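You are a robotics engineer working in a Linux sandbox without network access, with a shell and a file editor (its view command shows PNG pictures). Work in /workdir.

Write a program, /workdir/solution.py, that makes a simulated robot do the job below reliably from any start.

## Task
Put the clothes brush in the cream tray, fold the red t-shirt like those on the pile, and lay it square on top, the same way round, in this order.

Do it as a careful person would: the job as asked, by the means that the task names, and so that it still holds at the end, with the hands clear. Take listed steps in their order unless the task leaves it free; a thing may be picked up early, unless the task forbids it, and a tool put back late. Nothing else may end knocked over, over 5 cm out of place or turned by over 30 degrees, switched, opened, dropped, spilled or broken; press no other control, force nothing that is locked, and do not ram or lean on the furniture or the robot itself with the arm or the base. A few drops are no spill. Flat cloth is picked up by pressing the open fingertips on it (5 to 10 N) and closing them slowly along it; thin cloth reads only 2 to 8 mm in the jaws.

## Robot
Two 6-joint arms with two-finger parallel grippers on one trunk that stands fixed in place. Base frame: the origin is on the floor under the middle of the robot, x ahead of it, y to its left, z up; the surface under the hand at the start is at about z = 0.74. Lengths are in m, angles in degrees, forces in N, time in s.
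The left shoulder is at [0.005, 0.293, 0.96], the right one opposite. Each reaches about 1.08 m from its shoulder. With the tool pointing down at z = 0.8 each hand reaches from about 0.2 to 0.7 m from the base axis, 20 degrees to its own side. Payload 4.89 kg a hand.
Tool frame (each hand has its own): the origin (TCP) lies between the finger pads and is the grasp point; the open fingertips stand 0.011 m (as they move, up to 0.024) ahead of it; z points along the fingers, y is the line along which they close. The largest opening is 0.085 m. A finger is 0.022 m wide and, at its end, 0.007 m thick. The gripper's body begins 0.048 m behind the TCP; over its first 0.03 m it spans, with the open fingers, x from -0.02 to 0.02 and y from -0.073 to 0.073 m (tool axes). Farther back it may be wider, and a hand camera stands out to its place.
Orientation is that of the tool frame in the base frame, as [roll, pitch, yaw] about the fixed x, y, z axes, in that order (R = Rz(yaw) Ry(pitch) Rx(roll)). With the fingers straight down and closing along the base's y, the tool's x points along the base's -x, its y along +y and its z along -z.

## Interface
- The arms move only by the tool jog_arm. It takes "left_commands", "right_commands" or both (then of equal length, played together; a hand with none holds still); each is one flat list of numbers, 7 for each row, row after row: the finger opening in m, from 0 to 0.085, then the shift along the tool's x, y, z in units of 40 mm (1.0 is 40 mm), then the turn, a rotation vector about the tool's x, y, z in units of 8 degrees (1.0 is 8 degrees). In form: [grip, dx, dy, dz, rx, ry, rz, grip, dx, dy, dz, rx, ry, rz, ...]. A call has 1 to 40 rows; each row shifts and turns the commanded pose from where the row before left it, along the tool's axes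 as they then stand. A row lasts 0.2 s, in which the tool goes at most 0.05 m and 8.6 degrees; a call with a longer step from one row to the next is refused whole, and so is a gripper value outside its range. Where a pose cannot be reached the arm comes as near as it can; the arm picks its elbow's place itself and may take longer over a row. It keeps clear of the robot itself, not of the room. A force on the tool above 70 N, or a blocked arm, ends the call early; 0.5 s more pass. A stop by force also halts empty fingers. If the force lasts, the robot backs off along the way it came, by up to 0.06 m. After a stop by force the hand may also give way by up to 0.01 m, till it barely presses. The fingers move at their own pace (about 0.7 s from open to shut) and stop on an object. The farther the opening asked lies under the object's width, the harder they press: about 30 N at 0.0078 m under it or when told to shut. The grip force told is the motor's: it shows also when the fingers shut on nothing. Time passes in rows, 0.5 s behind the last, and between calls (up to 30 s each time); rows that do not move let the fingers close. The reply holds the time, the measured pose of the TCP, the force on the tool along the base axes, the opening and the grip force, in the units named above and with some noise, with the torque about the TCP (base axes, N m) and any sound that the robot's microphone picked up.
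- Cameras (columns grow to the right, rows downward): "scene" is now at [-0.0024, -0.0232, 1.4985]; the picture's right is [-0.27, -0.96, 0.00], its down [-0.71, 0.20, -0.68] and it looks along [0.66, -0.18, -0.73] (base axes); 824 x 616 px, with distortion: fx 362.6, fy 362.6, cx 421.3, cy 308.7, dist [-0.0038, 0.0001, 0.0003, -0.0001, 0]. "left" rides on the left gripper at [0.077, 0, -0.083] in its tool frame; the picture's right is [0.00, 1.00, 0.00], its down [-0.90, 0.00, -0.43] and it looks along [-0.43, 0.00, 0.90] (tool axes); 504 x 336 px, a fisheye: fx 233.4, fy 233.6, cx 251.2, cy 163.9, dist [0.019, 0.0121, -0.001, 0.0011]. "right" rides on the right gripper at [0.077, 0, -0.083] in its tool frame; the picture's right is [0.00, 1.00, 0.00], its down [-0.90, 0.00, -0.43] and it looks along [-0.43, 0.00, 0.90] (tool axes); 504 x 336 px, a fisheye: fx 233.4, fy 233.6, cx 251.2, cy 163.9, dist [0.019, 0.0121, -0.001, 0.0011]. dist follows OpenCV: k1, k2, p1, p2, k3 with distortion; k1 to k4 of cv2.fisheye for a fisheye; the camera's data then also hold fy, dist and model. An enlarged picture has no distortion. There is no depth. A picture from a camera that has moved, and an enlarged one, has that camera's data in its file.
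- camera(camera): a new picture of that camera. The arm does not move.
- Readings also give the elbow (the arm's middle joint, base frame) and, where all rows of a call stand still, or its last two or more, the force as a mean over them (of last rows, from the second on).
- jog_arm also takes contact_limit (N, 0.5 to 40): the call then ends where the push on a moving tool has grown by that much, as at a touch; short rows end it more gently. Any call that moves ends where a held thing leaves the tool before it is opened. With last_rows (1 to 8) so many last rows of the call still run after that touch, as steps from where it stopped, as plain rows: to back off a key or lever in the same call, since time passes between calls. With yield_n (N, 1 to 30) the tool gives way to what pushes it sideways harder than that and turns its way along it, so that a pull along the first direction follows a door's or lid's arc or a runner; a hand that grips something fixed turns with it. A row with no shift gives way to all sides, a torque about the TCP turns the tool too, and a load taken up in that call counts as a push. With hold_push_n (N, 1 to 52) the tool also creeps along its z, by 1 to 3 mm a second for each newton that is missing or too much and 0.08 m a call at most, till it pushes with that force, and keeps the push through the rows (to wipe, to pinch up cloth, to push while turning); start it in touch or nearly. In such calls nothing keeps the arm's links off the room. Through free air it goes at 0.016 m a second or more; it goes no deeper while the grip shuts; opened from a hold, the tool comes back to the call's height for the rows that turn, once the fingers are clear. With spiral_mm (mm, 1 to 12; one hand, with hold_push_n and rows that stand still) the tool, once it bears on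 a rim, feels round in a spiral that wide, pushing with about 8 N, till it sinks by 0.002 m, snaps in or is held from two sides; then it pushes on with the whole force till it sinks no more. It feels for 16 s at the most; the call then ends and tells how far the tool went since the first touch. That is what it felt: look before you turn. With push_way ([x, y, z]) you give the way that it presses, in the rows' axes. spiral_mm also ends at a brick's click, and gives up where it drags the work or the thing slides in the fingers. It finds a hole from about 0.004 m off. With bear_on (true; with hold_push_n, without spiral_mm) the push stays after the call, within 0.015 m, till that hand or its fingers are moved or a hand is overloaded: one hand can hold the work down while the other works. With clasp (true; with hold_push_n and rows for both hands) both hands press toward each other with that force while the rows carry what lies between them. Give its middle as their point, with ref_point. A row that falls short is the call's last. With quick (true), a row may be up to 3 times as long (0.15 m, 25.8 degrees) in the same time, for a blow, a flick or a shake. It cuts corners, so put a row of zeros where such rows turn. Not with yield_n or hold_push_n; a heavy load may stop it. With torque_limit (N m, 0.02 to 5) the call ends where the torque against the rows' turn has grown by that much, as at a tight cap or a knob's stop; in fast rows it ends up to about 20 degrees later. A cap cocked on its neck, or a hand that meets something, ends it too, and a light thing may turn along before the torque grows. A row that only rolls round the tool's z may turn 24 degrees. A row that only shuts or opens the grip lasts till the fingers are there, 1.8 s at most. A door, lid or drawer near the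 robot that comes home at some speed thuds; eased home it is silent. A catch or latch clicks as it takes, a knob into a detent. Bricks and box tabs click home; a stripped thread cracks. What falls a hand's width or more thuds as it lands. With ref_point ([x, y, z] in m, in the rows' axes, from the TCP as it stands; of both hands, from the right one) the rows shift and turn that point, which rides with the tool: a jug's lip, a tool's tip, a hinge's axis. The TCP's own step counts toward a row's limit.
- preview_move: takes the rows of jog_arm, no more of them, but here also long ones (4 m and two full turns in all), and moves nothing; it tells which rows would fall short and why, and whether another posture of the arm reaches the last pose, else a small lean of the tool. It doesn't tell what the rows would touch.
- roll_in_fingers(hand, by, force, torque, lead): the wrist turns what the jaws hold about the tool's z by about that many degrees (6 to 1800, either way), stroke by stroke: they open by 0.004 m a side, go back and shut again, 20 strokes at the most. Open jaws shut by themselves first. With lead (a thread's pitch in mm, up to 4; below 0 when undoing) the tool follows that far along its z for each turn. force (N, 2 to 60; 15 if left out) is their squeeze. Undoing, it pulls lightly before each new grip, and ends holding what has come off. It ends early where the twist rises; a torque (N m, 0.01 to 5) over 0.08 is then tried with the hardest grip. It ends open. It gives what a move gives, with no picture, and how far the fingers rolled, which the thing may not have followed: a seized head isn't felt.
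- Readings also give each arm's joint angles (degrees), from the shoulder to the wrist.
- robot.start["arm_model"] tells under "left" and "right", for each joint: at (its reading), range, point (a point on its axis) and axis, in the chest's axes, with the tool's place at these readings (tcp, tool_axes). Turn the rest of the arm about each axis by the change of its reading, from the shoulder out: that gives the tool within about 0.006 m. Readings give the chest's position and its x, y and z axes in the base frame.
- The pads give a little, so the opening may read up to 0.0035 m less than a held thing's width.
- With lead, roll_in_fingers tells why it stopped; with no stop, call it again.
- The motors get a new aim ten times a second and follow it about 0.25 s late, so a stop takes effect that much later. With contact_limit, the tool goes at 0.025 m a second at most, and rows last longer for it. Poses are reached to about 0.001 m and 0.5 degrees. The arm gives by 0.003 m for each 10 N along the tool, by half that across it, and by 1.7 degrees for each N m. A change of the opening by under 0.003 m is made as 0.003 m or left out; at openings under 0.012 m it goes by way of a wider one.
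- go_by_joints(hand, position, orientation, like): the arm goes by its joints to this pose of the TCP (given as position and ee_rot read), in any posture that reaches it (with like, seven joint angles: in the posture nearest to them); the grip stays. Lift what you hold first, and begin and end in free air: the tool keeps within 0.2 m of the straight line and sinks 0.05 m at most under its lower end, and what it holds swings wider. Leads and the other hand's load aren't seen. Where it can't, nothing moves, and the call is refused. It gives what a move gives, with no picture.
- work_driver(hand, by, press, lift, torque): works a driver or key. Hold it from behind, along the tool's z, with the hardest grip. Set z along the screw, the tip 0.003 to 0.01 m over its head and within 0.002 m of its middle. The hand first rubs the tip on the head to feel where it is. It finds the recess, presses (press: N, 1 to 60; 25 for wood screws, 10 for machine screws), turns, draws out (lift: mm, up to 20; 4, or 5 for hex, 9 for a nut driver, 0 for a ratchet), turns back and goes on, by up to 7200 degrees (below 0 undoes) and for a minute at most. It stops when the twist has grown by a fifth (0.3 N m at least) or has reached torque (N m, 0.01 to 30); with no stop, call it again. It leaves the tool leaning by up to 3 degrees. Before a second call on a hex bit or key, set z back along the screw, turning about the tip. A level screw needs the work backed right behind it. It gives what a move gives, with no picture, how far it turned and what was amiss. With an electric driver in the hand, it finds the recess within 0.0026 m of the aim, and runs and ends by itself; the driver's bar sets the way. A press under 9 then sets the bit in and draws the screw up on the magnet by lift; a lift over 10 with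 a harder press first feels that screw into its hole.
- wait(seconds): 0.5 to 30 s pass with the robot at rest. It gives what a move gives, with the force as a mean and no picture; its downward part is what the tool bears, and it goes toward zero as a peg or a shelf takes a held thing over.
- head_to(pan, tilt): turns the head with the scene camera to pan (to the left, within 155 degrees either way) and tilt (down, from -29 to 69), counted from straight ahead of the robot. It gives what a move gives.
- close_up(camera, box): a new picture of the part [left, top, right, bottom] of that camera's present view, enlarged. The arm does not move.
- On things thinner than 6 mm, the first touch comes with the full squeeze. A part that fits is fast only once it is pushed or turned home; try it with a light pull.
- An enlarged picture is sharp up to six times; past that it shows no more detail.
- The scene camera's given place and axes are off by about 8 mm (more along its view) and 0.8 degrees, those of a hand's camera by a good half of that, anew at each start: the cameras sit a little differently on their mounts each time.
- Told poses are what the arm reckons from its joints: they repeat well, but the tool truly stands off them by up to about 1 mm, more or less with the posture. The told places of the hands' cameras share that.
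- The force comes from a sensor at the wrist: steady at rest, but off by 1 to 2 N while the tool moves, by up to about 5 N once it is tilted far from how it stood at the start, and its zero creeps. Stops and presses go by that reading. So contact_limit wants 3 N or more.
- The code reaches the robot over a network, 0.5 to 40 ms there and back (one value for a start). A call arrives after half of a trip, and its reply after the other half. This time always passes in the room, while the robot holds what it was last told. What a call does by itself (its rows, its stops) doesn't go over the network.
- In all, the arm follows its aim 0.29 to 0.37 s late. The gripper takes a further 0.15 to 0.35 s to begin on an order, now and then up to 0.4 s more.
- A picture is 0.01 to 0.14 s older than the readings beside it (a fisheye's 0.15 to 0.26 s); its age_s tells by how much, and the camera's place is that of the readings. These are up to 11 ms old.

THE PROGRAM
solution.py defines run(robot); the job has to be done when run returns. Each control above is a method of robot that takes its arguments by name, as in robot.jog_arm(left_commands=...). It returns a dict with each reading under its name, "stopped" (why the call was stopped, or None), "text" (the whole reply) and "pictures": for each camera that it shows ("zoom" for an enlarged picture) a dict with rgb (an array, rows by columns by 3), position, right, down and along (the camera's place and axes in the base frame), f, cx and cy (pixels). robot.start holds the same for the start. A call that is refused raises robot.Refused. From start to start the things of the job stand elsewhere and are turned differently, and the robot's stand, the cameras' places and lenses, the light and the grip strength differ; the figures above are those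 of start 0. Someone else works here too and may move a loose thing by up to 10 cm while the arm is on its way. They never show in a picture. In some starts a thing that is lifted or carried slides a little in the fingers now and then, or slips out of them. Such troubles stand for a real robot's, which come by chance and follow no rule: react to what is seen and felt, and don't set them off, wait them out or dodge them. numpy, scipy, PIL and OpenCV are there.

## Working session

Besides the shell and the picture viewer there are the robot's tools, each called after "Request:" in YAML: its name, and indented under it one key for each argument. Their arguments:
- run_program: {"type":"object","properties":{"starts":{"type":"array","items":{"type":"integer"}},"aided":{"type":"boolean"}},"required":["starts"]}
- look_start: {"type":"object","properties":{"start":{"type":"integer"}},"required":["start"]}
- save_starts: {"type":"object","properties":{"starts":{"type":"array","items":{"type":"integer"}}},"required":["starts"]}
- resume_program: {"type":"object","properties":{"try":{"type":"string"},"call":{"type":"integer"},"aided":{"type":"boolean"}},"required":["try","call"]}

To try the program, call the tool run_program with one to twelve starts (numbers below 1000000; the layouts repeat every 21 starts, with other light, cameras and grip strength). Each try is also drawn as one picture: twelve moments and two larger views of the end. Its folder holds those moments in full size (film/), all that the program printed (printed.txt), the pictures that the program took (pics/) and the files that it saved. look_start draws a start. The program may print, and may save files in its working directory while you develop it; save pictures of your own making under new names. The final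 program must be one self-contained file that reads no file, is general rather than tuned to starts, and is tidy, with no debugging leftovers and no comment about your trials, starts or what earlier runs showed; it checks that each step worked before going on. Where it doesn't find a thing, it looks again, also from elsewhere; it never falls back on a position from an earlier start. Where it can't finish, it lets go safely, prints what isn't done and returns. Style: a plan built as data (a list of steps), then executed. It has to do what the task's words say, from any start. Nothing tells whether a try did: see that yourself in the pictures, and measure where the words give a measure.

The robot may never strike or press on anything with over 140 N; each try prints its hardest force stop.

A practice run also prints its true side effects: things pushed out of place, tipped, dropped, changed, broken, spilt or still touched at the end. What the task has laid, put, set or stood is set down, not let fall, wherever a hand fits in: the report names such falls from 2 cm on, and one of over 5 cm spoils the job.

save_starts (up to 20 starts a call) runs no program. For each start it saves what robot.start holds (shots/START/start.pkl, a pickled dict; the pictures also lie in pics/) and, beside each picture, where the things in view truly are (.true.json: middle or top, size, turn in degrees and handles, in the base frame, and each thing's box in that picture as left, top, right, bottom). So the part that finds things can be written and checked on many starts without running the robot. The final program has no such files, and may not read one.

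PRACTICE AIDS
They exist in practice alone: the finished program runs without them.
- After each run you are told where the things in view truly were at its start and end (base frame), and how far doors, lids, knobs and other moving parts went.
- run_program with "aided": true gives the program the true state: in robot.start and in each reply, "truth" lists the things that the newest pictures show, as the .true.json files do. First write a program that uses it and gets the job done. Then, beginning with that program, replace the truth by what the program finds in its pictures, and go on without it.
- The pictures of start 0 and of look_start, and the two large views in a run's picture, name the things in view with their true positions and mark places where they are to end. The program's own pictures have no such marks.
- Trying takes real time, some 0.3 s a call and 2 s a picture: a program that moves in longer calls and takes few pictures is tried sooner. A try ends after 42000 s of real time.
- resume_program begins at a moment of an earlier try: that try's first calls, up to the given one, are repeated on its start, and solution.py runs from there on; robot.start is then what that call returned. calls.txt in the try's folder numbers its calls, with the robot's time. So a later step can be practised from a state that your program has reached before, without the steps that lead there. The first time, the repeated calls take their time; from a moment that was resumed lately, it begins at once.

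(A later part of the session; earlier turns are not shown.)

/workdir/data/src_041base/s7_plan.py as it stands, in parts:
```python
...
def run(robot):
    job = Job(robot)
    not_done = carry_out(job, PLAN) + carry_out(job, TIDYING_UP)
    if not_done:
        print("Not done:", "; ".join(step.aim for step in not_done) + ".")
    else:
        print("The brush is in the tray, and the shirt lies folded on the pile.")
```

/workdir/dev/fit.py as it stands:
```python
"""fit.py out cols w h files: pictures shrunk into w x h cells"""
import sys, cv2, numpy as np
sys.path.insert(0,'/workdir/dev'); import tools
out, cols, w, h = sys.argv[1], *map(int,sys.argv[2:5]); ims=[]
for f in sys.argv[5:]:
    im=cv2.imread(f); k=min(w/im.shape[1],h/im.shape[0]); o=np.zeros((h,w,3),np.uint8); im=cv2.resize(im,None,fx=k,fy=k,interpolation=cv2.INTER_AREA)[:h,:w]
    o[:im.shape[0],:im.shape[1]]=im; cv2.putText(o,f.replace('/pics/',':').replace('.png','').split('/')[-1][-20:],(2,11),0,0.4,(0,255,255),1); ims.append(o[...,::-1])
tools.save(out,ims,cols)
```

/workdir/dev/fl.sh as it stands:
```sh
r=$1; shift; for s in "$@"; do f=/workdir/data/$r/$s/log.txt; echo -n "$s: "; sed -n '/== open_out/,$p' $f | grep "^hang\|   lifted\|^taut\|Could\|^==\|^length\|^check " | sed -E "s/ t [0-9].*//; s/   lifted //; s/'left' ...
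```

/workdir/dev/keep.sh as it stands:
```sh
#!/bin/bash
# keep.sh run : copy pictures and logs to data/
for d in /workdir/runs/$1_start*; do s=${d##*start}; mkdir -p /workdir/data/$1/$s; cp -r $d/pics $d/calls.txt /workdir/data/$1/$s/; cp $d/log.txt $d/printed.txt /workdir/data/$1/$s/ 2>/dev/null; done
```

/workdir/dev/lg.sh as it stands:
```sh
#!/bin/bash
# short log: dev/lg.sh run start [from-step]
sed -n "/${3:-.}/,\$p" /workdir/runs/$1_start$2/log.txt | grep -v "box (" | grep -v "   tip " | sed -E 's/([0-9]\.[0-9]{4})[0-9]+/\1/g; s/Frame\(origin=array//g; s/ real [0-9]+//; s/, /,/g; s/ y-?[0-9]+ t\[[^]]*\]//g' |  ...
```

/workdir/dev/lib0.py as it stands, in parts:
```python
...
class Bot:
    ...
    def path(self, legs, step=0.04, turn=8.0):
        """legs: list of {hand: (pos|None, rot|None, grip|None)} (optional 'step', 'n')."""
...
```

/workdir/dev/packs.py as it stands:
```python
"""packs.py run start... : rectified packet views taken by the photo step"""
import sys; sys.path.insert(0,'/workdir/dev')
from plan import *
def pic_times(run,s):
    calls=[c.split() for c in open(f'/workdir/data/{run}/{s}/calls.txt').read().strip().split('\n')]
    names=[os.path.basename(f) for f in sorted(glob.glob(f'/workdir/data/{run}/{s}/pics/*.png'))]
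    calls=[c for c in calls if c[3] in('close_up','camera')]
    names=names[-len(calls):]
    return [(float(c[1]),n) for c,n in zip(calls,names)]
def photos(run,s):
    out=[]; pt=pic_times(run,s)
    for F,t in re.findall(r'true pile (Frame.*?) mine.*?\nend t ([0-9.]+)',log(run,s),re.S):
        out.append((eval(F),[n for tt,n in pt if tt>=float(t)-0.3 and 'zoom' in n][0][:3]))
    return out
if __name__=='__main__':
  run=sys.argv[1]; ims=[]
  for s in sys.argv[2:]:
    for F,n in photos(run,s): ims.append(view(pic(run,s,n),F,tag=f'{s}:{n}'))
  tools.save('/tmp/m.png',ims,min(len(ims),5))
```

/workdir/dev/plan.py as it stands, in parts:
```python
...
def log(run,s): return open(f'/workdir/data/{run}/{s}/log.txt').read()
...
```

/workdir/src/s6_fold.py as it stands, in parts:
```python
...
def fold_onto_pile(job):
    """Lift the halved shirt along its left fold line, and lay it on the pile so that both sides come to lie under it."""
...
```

```bash
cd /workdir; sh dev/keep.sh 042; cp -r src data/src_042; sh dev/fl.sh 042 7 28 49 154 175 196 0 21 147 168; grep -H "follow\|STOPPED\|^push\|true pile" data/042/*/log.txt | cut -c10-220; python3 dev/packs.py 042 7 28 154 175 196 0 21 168
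```

```text
7: OO h.516 L4 h.752 R85 h.736 L36 w.742 w.741 LF L2, R36 w.614 FI L32, R36 w.486 CH length 0.364 CB DP FO L64, R4 w.296 PD TV CF check [-0.023 -0.004] turn -2.1 overh.00000 p.000000 PP 
     neck [.174,-.009,.041] top .818 [[-.187,.125],[-.174,-.145],[.164,-.143],[.154,.146]]
28: OO h.500 L59 h.736 R25 w.760 w.763 LF L65, R37 w.464 FI L31, R4 w.465 CH length 0.365 CB DP FO L68, R65 w.291 PD TV CF check [-0.011 -0.   ] turn -3.9 overh.00009 p.000000 PP 
     neck [.153,.015,.041] top .812 [[-.175,.144],[-.184,-.146],[.16,-.138],[.167,.141]]
49: OO h.484 L4 h.748 R68 h.720 L44 h.736 R2 w.693 w.713 FAIL PP 
154: OO h.508 L41 h.752 R27 w.769 w.776 LF L43, R35 w.547 FI L32, R35 w.481 CH length 0.373 CB DP FO L59, R57 w.290 PD TV CF check [-0.018  0.006] turn 2.3 overh.00000 p.000000 PP 
     neck [.185,-.01,.04] top .823 [[.158,.148],[-.177,.144],[-.188,-.146],[.161,-.141]]
175: OO h.508 L39 h.788 R39 w.756 w.752 LF L36, R36 w.501 FI L31, R36 w.477 CH length 0.352 CB DP FO L48, R45 w.293 PD TV CF check [-0.019  0.006] turn -10.9 overh.00000 p.000002 PP 
     neck [.176,.002,.041] top .818 [[.151,.148],[-.178,.126],[-.17,-.148],[.159,-.142]]
196: OO h.516 L45 h.776 R29 w.779 w.790 LF L48, R35 w.512 FI L4, R4 w.489 CH length 0.370 CB DP FO L67, R72 w.281 PD TV CF check [-0.015  0.005] turn -3.7 overh.00000 p.000000 PP 
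     neck [.179,.006,.041] top .815 [[-.179,.137],[-.168,-.153],[.162,-.151],[.162,.149]]
0: OO h.536 L43 h.692 R43 h.752 L43 w.757 w.760 LF L41, R41 w.505 FI L32, R35 w.472 CH length 0.371 CB DP FO L67, R67 w.270 PD TV CF check [-0.024  0.008] turn 8.0 overh.00000 p.000000 PP 
     neck [.177,.013,.041] top .812 [[.156,.154],[-.18,.144],[-.175,-.145],[.154,-.145]]
21: OO h.536 L4 h.616 R52 h.632 L4 h.760 R32 w.776 w.766 LF L32, R36 w.509 FI L36, R36 w.467 CH length 0.370 CB DP FO L72, R72 w.269 PD TV CF check [-0.023  0.005] turn -3.5 overh.00000 p.000000 PP 
     neck [.179,.006,.041] top .812 [[.161,.16],[-.173,.147],[-.186,-.144],[.158,-.136]]
147: OO h.544 L39 h.684 R81 FAIL PP 
168: OO h.544 L39 h.748 R45 w.756 w.761 LF L27, R39 w.524 FI L33, R39 w.471 CH length 0.368 CB DP FO L75, R72 w.272 PD TV CF check [-0.029  0.014] turn -3.5 overh.00000 p.000000 PP 
     neck [.172,.01,.041] top .813 [[.155,.153],[-.177,.151],[-.198,-.141],[.138,-.141]]
0/log.txt:push right -0.051 0.001 0.0 30.0 cost 1
0/log.txt:push right 0.439 -0.023 0.0 0.0 cost 41
0/log.txt:   follow [-0. -0.  0.] 0.0019
0/log.txt:true pile Frame(origin=array([ 0.643, -0.308]), yaw=11.0) mine Frame(origin=array([ 0.643, -0.305]), yaw=11.875264245327088)
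0/log.txt:push right -0.410 0.012 0.0 30.0 cost 3
0/log.txt:STOPPED 370.5 stopped in row 3 (right hand): the held thing left the tool; the commanded pose is now the measured one ['stopped in row 3 (right hand): the held thing left the tool; the commanded pose i
147/log.txt:push right -0.053 0.001 0.0 30.0 cost 1
147/log.txt:STOPPED 164.9 stopped in row 4 (right hand): the held thing left the tool; the commanded pose is now the measured one ['stopped in row 4 (right hand): the held thing left the tool; the commanded pose
147/log.txt:push right 0.044 -0.001 0.0 0.0 cost 41
154/log.txt:push right -0.070 -0.000 0.0 30.0 cost 1
154/log.txt:push right 0.353 -0.020 0.0 25.0 cost 9
154/log.txt:   follow [ 0. -0. -0.] 0.0019
154/log.txt:true pile Frame(origin=array([ 0.489, -0.576]), yaw=-41.097615882686625) mine Frame(origin=array([ 0.489, -0.576]), yaw=-41.097615882686625)
154/log.txt:push right -0.300 0.012 0.0 30.0 cost 1
154/log.txt:STOPPED 348.5 stopped in row 3 (right hand): the held thing left the tool; the commanded pose is now the measured one ['stopped in row 3 (right hand): the held thing left the tool; the commanded pose
168/log.txt:push right -0.050 0.000 0.0 30.0 cost 1
168/log.txt:push right 0.429 -0.026 0.0 0.0 cost 38
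168/log.txt:   follow [ 0. -0.  0.] 0.0028
168/log.txt:true pile Frame(origin=array([ 0.644, -0.316]), yaw=12.0) mine Frame(origin=array([ 0.644, -0.311]), yaw=12.93714283595665)
168/log.txt:push right -0.401 0.006 0.0 30.0 cost 4
168/log.txt:STOPPED 331.3 stopped in row 3 (right hand): the held thing left the tool; the commanded pose is now the measured one ['stopped in row 3 (right hand): the held thing left the tool; the commanded pose
175/log.txt:push right -0.075 -0.001 0.0 30.0 cost 1
175/log.txt:STOPPED 89.8 stopped in row 3 (right hand): the held thing left the tool; the commanded pose is now the measured one ['stopped in row 3 (right hand): the held thing left the tool; the commanded pose 
175/log.txt:push right 0.345 -0.015 0.0 25.0 cost 6
175/log.txt:STOPPED 282.2 stopped in row 3 (right hand): the held thing left the tool; the commanded pose is now the measured one ['stopped in row 3 (right hand): the held thing left the tool; the commanded pose
175/log.txt:push right 0.012 -0.016 0.0 30.0 cost 1
175/log.txt:STOPPED 292.5 stopped in row 3 (right hand): the held thing left the tool; the commanded pose is now the measured one ['stopped in row 3 (right hand): the held thing left the tool; the commanded pose
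175/log.txt:   follow [ 0. -0. -0.] 0.0022
175/log.txt:true pile Frame(origin=array([ 0.503, -0.58 ]), yaw=-43.95989435355875) mine Frame(origin=array([ 0.503, -0.58 ]), yaw=-43.95989435355875)
175/log.txt:push right -0.305 0.014 0.0 30.0 cost 1
175/log.txt:STOPPED 375.6 stopped in row 3 (right hand): the held thing left the tool; the commanded pose is now the measured one ['stopped in row 3 (right hand): the held thing left the tool; the commanded pose
196/log.txt:push right -0.072 0.001 0.0 30.0 cost 1
196/log.txt:push right 0.347 -0.026 0.0 20.0 cost 18
196/log.txt:STOPPED 268.1 stopped in row 3 (right hand): the held thing left the tool; the commanded pose is now the measured one ['stopped in row 3 (right hand): the held thing left the tool; the commanded pose
196/log.txt:   follow [ 0. -0. -0.] 0.0013
196/log.txt:true pile Frame(origin=array([ 0.485, -0.608]), yaw=-47.93585310109569) mine Frame(origin=array([ 0.485, -0.608]), yaw=-47.93585310109569)
196/log.txt:push right -0.272 0.027 0.0 30.0 cost 1
21/log.txt:push right 0.399 -0.042 0.0 5.0 cost 30
21/log.txt:   follow [ 0.006 -0.002  2.19 ] 0.0030
21/log.txt:true pile Frame(origin=array([ 0.646, -0.307]), yaw=9.0) mine Frame(origin=array([ 0.65 , -0.305]), yaw=10.013673249867082)
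21/log.txt:push right -0.411 0.016 0.0 30.0 cost 4
21/log.txt:STOPPED 381.3 stopped in row 3 (right hand): the held thing left the tool; the commanded pose is now the measured one ['stopped in row 3 (right hand): the held thing left the tool; the commanded pose 
28/log.txt:push right -0.072 0.001 0.0 30.0 cost 1
28/log.txt:push right 0.356 -0.020 0.0 25.0 cost 11
28/log.txt:STOPPED 257.5 stopped in row 4 (right hand): the held thing left the tool; the commanded pose is now the measured one ['stopped in row 4 (right hand): the held thing left the tool; the commanded pose 
28/log.txt:push right 0.012 -0.017 0.0 30.0 cost 1
28/log.txt:STOPPED 267.2 stopped in row 3 (right hand): the held thing left the tool; the commanded pose is now the measured one ['stopped in row 3 (right hand): the held thing left the tool; the commanded pose 
28/log.txt:   follow [ 0. -0. -0.] 0.0053
28/log.txt:true pile Frame(origin=array([ 0.511, -0.569]), yaw=-48.68361479894037) mine Frame(origin=array([ 0.511, -0.569]), yaw=-48.68361479894037)
28/log.txt:push right -0.317 0.044 0.0 30.0 cost 1
49/log.txt:push right -0.071 -0.001 0.0 30.0 cost 1
49/log.txt:STOPPED 221.8 None ['left hand out of reach, approached as far as the arm can: row 11 (row 11: the arm would meet the other arm; short by 0.02 m and 0.0 degrees)']
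49/log.txt:push right 0.068 0.001 0.0 20.0 cost 11
7/log.txt:push right -0.074 -0.000 0.0 30.0 cost 1
7/log.txt:push right 0.358 -0.025 0.0 25.0 cost 14
7/log.txt:STOPPED 299.2 stopped in row 3 (right hand): the held thing left the tool; the commanded pose is now the measured one ['stopped in row 3 (right hand): the held thing left the tool; the commanded pose i
7/log.txt:   follow [-0. -0.  0.] 0.0009
7/log.txt:true pile Frame(origin=array([ 0.494, -0.609]), yaw=-47.02979937318639) mine Frame(origin=array([ 0.494, -0.609]), yaw=-47.02979937318639)
7/log.txt:push right -0.279 0.022 0.0 30.0 cost 1
7/log.txt:STOPPED 376.7 stopped in row 3 (right hand): the held thing left the tool; the commanded pose is now the measured one ['stopped in row 3 (right hand): the held thing left the tool; the commanded pose i
```

View /tmp/m.png

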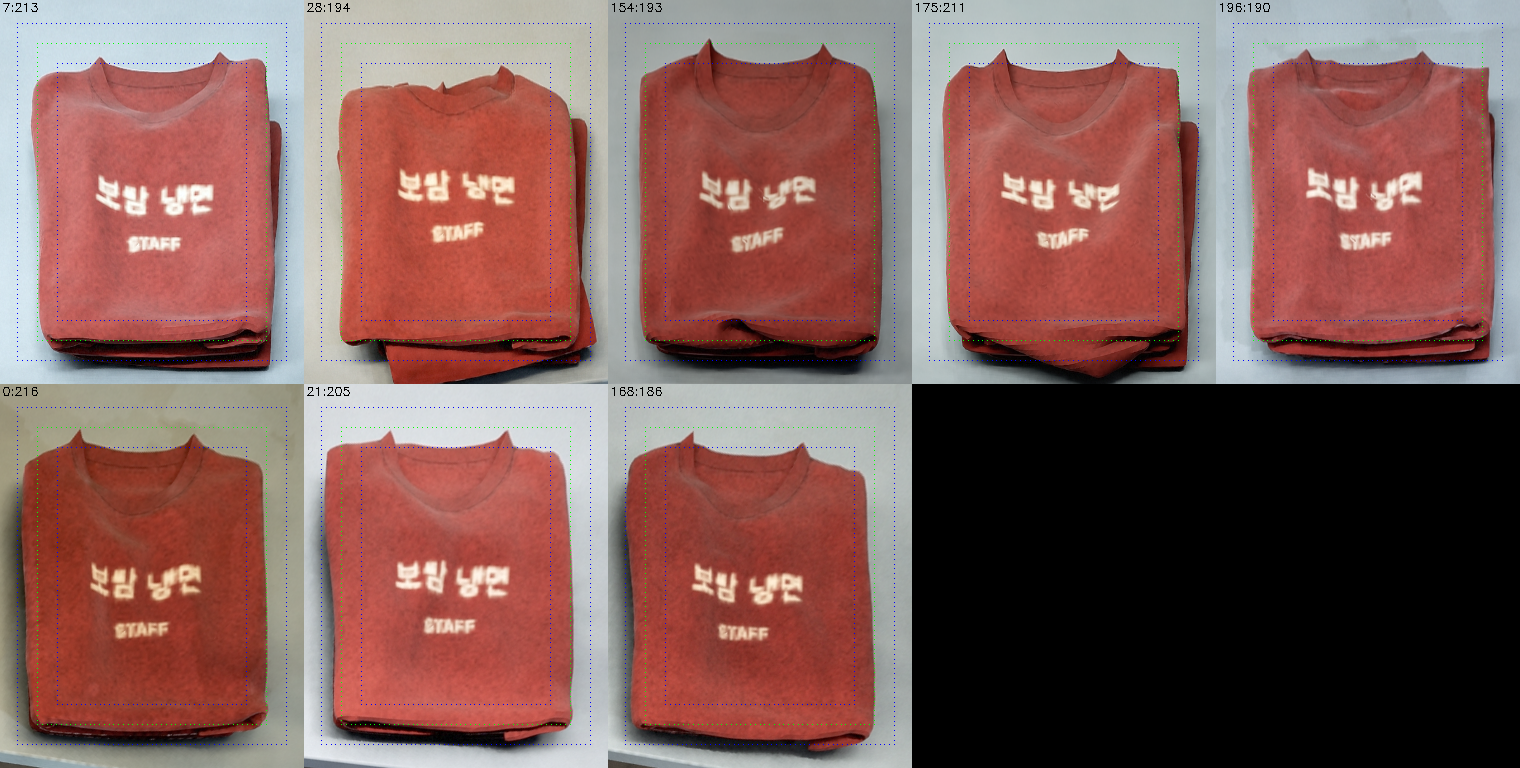

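```bash
cd /workdir; grep -H PILES data/042/{28,175,7,196,154}/log.txt | cut -c10-120 | grep -v "\[\]" | head -20; ls runs/042_start28/film | tail -3; python3 - <<'F'
import sys; sys.path.insert(0,'/workdir/dev')
from packs import *
import subprocess
files=[]
for s in ('28','175','154'):
    T=log('042',s); pt=[(t,n) for t,n in pic_times('042',s) if 'zoom' in n]
    g=lambda tag:float(re.search(r'^'+tag+r'.*? t ([0-9.]+)',T,re.M)[1])
    tp=float(re.search(r'== fold_onto_pile.*?\npinch [^\n]* ([\d.]+)\n',T,re.S)[1])
    for n in ([n for t,n in pt if t<=g('flat laid')+0.3][-1],[n for t,n in pt if t>=g('halved')-0.5][0],[n for t,n in pt if t<tp][-2],pt[-1][1]):
        files.append(f'/workdir/data/042/{s}/pics/{n}')
subprocess.run(['python3','/workdir/dev/fit.py','/tmp/m.png','4','450','330',*files])
F
```

```text
09_329s.png
10_334s.png
11_353s.png
```

View /tmp/m.png

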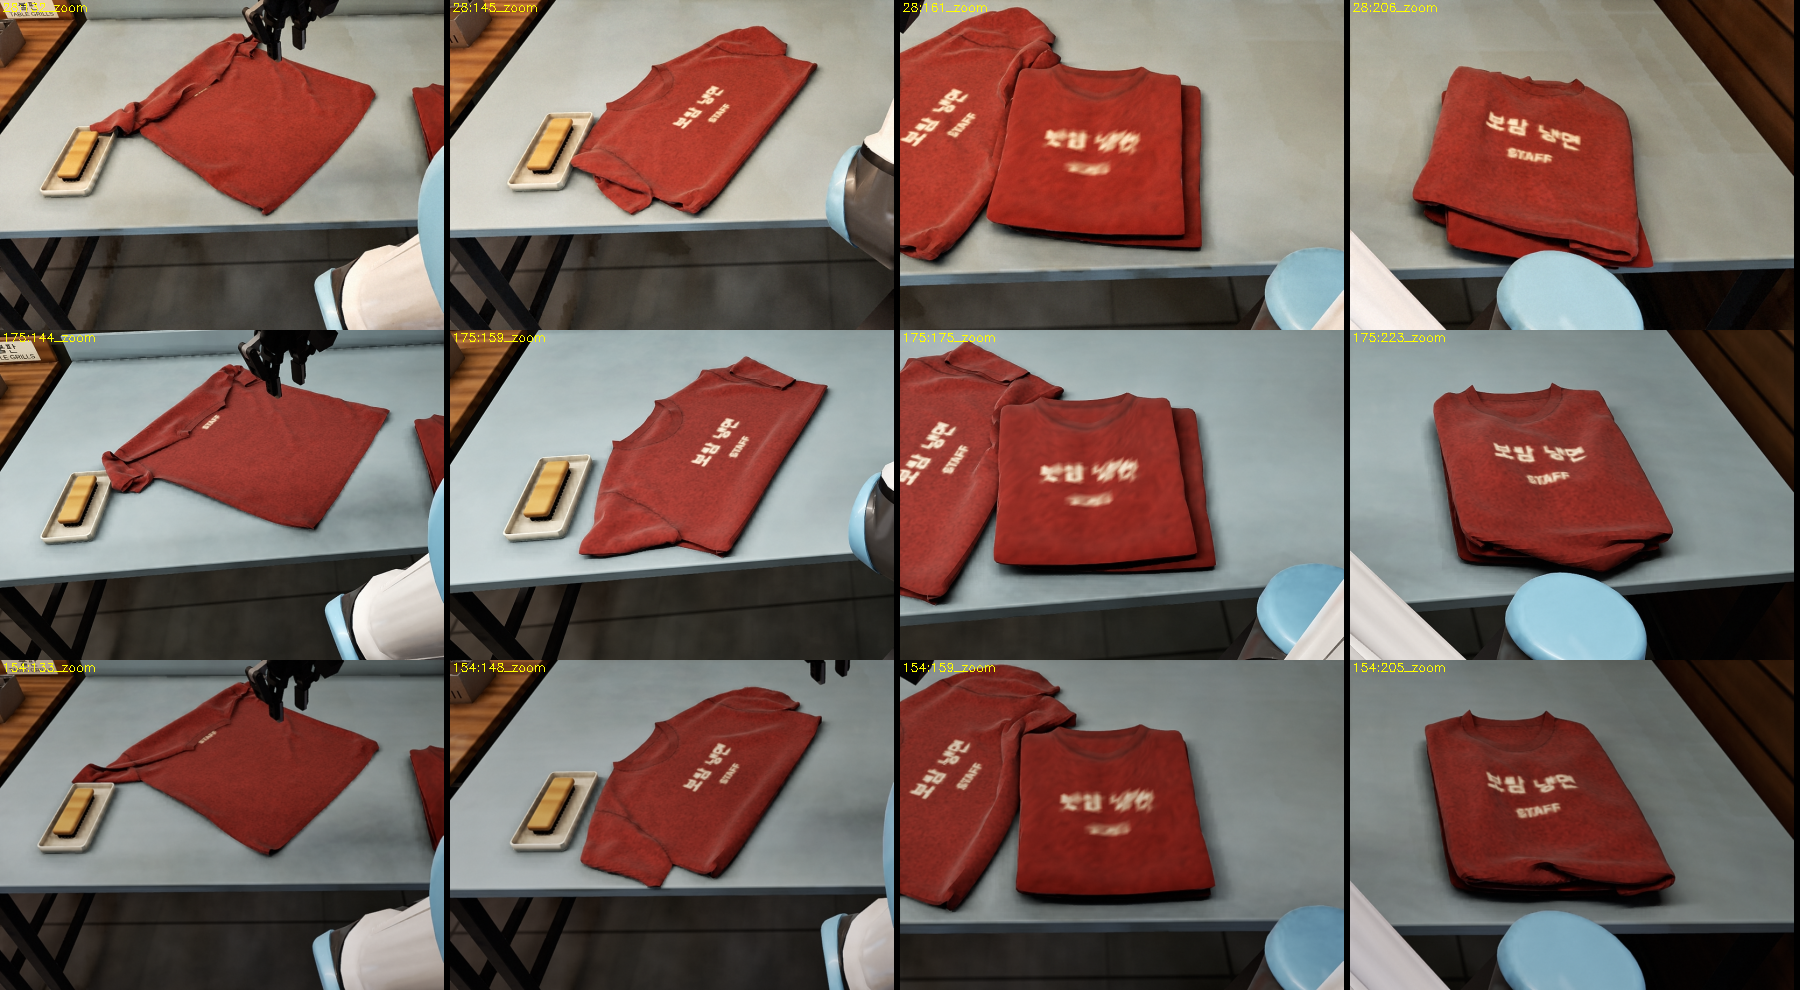

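```bash
cd /workdir; W=300 sh dev/lg.sh 042 28 "== fold_onto_pile" | grep -v "truth\|PILES\|print" | head -20; grep -h "^side hold\|^turn" data/042/{28,175,7,196,154}/log.txt | sed 's/real [0-9]* //' | cut -c1-230; sed -n '140,177p' data/042/28/calls.txt | tr '\n' ';'; ls data/042/28/pics | tail -42 | tr '\n' ' '; ls runs/042_start28/film
```

```text
== fold_onto_pile 271.1
   follow [ 0. -0. -0.] 0.0053
pinch {'left': (20,20,'z 0.0015',8.0,0.0071,13.2),'right': (20,0,'z 0.0015',6.2,0.0068,12.3)} 280.1
   lifted {'left': (0.0068,12.1),'right': (0.0065,11.4)}
taut 0.291 T 4.5 283.8
side hold w 0.291 T 4.2 t 289.2 | l [0.691,-0.196,1.284] F[4.1,-4.2,1.5] o0.0047 g26.8 | r [0.872,-0.429,1.286] F[-1.8,1.8,-0.1] o0.0065 g11.8
turn t 294.5 | l [0.274,-0.571,1.071] F[5.6,-3.5,1.0] o0.0043 g26.8 | r [0.461,-0.795,1.081] F[-5.0,5.7,-0.7] o0.0059 g10.8
== pat_down 301.4
== top_view 330.6
true pile ([ 0.511,-0.569]),yaw=-48.6836) mine ([ 0.511,-0.569]),yaw=-48.6836)
end t 333.9 | l [0.718,0.04,1.019] F[0.2,-0.3,0.7] o0.0251 g0.1 | r [0.44,-0.201,1.14] F[-0.9,-0.3,0.0] o0.0301 g0.2
== check_fold 333.9
check [-0.011 -0.   ] turn -3.9 overhang 0.0000 pleats 0.0000
== push_pile_back 335.1
   box [0.395 0.309] contrast 0.74 ([ 0.488,-0.555]),yaw=-43.75)
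push right -0.317 0.044 0.0 30.0 cost 1
   box [0.395 0.309] contrast 0.74 ([ 0.273,-0.768]),yaw=-58.25)
The brush is in the tray,and the shirt lies folded on the pile.
side hold w 0.291 T 4.2 t 289.2 | l [0.691, -0.196, 1.284] y-49 t[29.0, -31.0] F[4.1, -4.2, 1.5] o0.0047 g26.8 | r [0.872, -0.429, 1.286] y-49 t[33.0, 24.0] F[-1.8, 1.8, -0.1] o0.0065 g11.8
turn t 294.5 | l [0.274, -0.571, 1.071] y-49 t[-33.0, -75.0] F[5.6, -3.5, 1.0] o0.0043 g26.8 | r [0.461, -0.795, 1.081] y-49 t[-30.0, -28.0] F[-5.0, 5.7, -0.7] o0.0059 g10.8
side hold w 0.293 T 3.2 t 320.2 | l [0.658, -0.197, 1.283] y-44 t[30.0, -30.0] F[2.3, -2.6, -2.1] o0.0039 g31.7 | r [0.857, -0.418, 1.285] y-44 t[32.0, 25.0] F[-1.4, 2.7, 0.6] o0.0045 g32.0
turn t 325.1 | l [0.268, -0.608, 1.073] y-44 t[-14.0, -75.0] F[4.8, -1.6, -1.9] o0.0036 g32.1 | r [0.475, -0.81, 1.078] y-45 t[-21.0, -53.0] F[-4.1, 2.9, -1.0] o0.0039 g31.8
side hold w 0.296 T 3.9 t 323.3 | l [0.657, -0.229, 1.284] y-47 t[37.0, -31.0] F[2.0, -4.1, -0.6] o0.004 g27.4 | r [0.854, -0.46, 1.286] y-47 t[32.0, 25.0] F[-2.1, 2.6, 0.2] o0.004 g27.5
turn t 328.3 | l [0.251, -0.612, 1.071] y-47 t[-16.0, -75.0] F[3.0, -3.3, 0.9] o0.0036 g28.1 | r [0.447, -0.828, 1.08] y-48 t[-22.0, -52.0] F[-1.9, 1.3, -2.7] o0.0036 g27.6
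side hold w 0.281 T 2.1 t 291.7 | l [0.657, -0.233, 1.282] y-48 t[37.0, -31.0] F[0.9, -2.3, -2.9] o0.0048 g31.3 | r [0.836, -0.457, 1.285] y-48 t[33.0, 24.0] F[-1.5, 1.1, -2.4] o0.0064 g12.6
turn t 297.3 | l [0.241, -0.611, 1.072] y-48 t[-17.0, -74.0] F[3.4, -1.3, -4.7] o0.0045 g30.4 | r [0.43, -0.82, 1.077] y-48 t[-30.0, -52.0] F[-0.9, 2.2, -1.0] o0.0045 g31.0
side hold w 0.290 T 4.5 t 290.5 | l [0.62, -0.178, 1.287] y-186 t[22.0, -28.0] F[5.2, -1.4, 0.8] o0.0043 g23.2 | r [0.822, -0.378, 1.289] y-41 t[25.0, 16.0] F[-3.2, 3.0, -1.7] o0.0051 g14.1
turn t 295.6 | l [0.248, -0.606, 1.074] y-221 t[-21.0, -74.0] F[8.2, -0.8, 3.6] o0.0043 g23.0 | r [0.46, -0.794, 1.076] y-42 t[-27.0, -54.0] F[-2.5, 1.0, -0.4] o0.0049 g22.4
140 280.1 s jog_arm;141 281.1 s jog_arm;142 282.3 s jog_arm;143 283.8 s jog_arm;144 289.2 s jog_arm;145 289.2 s camera;146 294.5 s jog_arm;147 294.5 s camera;148 299.3 s jog_arm;149 301.4 s jog_arm;150 304.9 s jog_arm;151 308.2 s jog_arm;152 310.8 s jog_arm;153 312.1 s jog_arm;154 314.2 s jog_arm;155 317.0 s jog_arm;156 318.3 s jog_arm;157 320.6 s jog_arm;158 323.1 s jog_arm;159 324.4 s jog_arm;160 326.5 s jog_arm;161 329.1 s jog_arm;162 330.6 s jog_arm;163 333.9 s jog_arm;164 334.0 s close_up;165 334.0 s camera;166 334.0 s camera;167 335.1 s jog_arm;168 335.1 s close_up;169 336.3 s jog_arm;170 336.3 s close_up;171 336.5 s camera;172 344.1 s jog_arm;173 346.5 s jog_arm;174 348.4 s jog_arm;175 352.5 s jog_arm;176 352.5 s close_up;177 352.7 s camera;141_scene.json 141_scene.png 145_zoom.json 145_zoom.png 146_scene.json 146_scene.png 147_zoom.json 147_zoom.png 149_zoom.json 149_zoom.png 150_scene.json 150_scene.png 156_zoom.json 156_zoom.png 157_scene.json 157_scene.png 161_zoom.json 161_zoom.png 162_scene.json 162_scene.png 164_zoom.json 164_zoom.png 173_scene.json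 173_scene.png 175_scene.json 175_scene.png 194_zoom.json 194_zoom.png 195_scene.json 195_scene.png 196_scene.json 196_scene.png 198_zoom.json 198_zoom.png 200_zoom.json 200_zoom.png 201_scene.json 201_scene.png 206_zoom.json 206_zoom.png 207_scene.json 207_scene.png 00_0s.png
01_26s.png
02_53s.png
03_88s.png
04_113s.png
05_147s.png
06_183s.png
07_225s.png
08_271s.png
09_329s.png
10_334s.png
11_353s.png
```

```bash
cd /workdir && wc -l src/*.py && diff -rq src data/src_042; cat dev/final.sh
```

```text
  417 src/s0_base.py
  130 src/s1_cloth.py
  182 src/s2_camera.py
  158 src/s3_find.py
  122 src/s4_shirt.py
  351 src/s5_job.py
  312 src/s6_fold.py
   62 src/s7_plan.py
 1734 total
#!/bin/bash
cd /workdir; cat src/s[0-9]_*.py | grep -v '# DEV$' > solution.py; python3 -m py_compile solution.py
python3 - <<'G'
import ast,re,builtins
s=open('/workdir/solution.py').read(); t=ast.parse(s)
loads={n.id for n in ast.walk(t) if isinstance(n,ast.Name) and isinstance(n.ctx,ast.Load)}
attrs={n.attr for n in ast.walk(t) if isinstance(n,ast.Attribute) and isinstance(n.ctx,ast.Load)}
defs={n.id for n in ast.walk(t) if isinstance(n,ast.Name) and isinstance(n.ctx,ast.Store)}|{n.name for n in ast.walk(t) if isinstance(n,(ast.FunctionDef,ast.ClassDef))}|{(a.asname or a.name) for n in ast.walk(t) if isinstance(n,(ast.Import,ast.ImportFrom)) for a in n.names}
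args={n.arg for n in ast.walk(t) if isinstance(n,ast.arg)}|{n.name for n in ast.walk(t) if isinstance(n,ast.ExceptHandler)}
print('unused',defs-loads-attrs); print('undefined',loads-defs-args-set(dir(builtins)))
print('unused attrs',{n.attr for n in ast.walk(t) if isinstance(n,ast.Attribute) and isinstance(n.ctx,ast.Store)}-attrs)
for f in ast.walk(t):
    if isinstance(f,ast.FunctionDef):
        st={n.id for n in ast.walk(f) if isinstance(n,ast.Name) and isinstance(n.ctx,ast.Store)}|{a.arg for a in f.args.args}
        u=st-{n.id for n in ast.walk(f) if isinstance(n,ast.Name) and isinstance(n.ctx,ast.Load)}-{'_','self'}
        if u: print(f.name,u)
print(len(s.split('\n')),'lines, longest',max(map(len,s.split('\n'))),'triple blanks',s.count('\n\n\n\n'),'prints',s.count(' print('))
G
```

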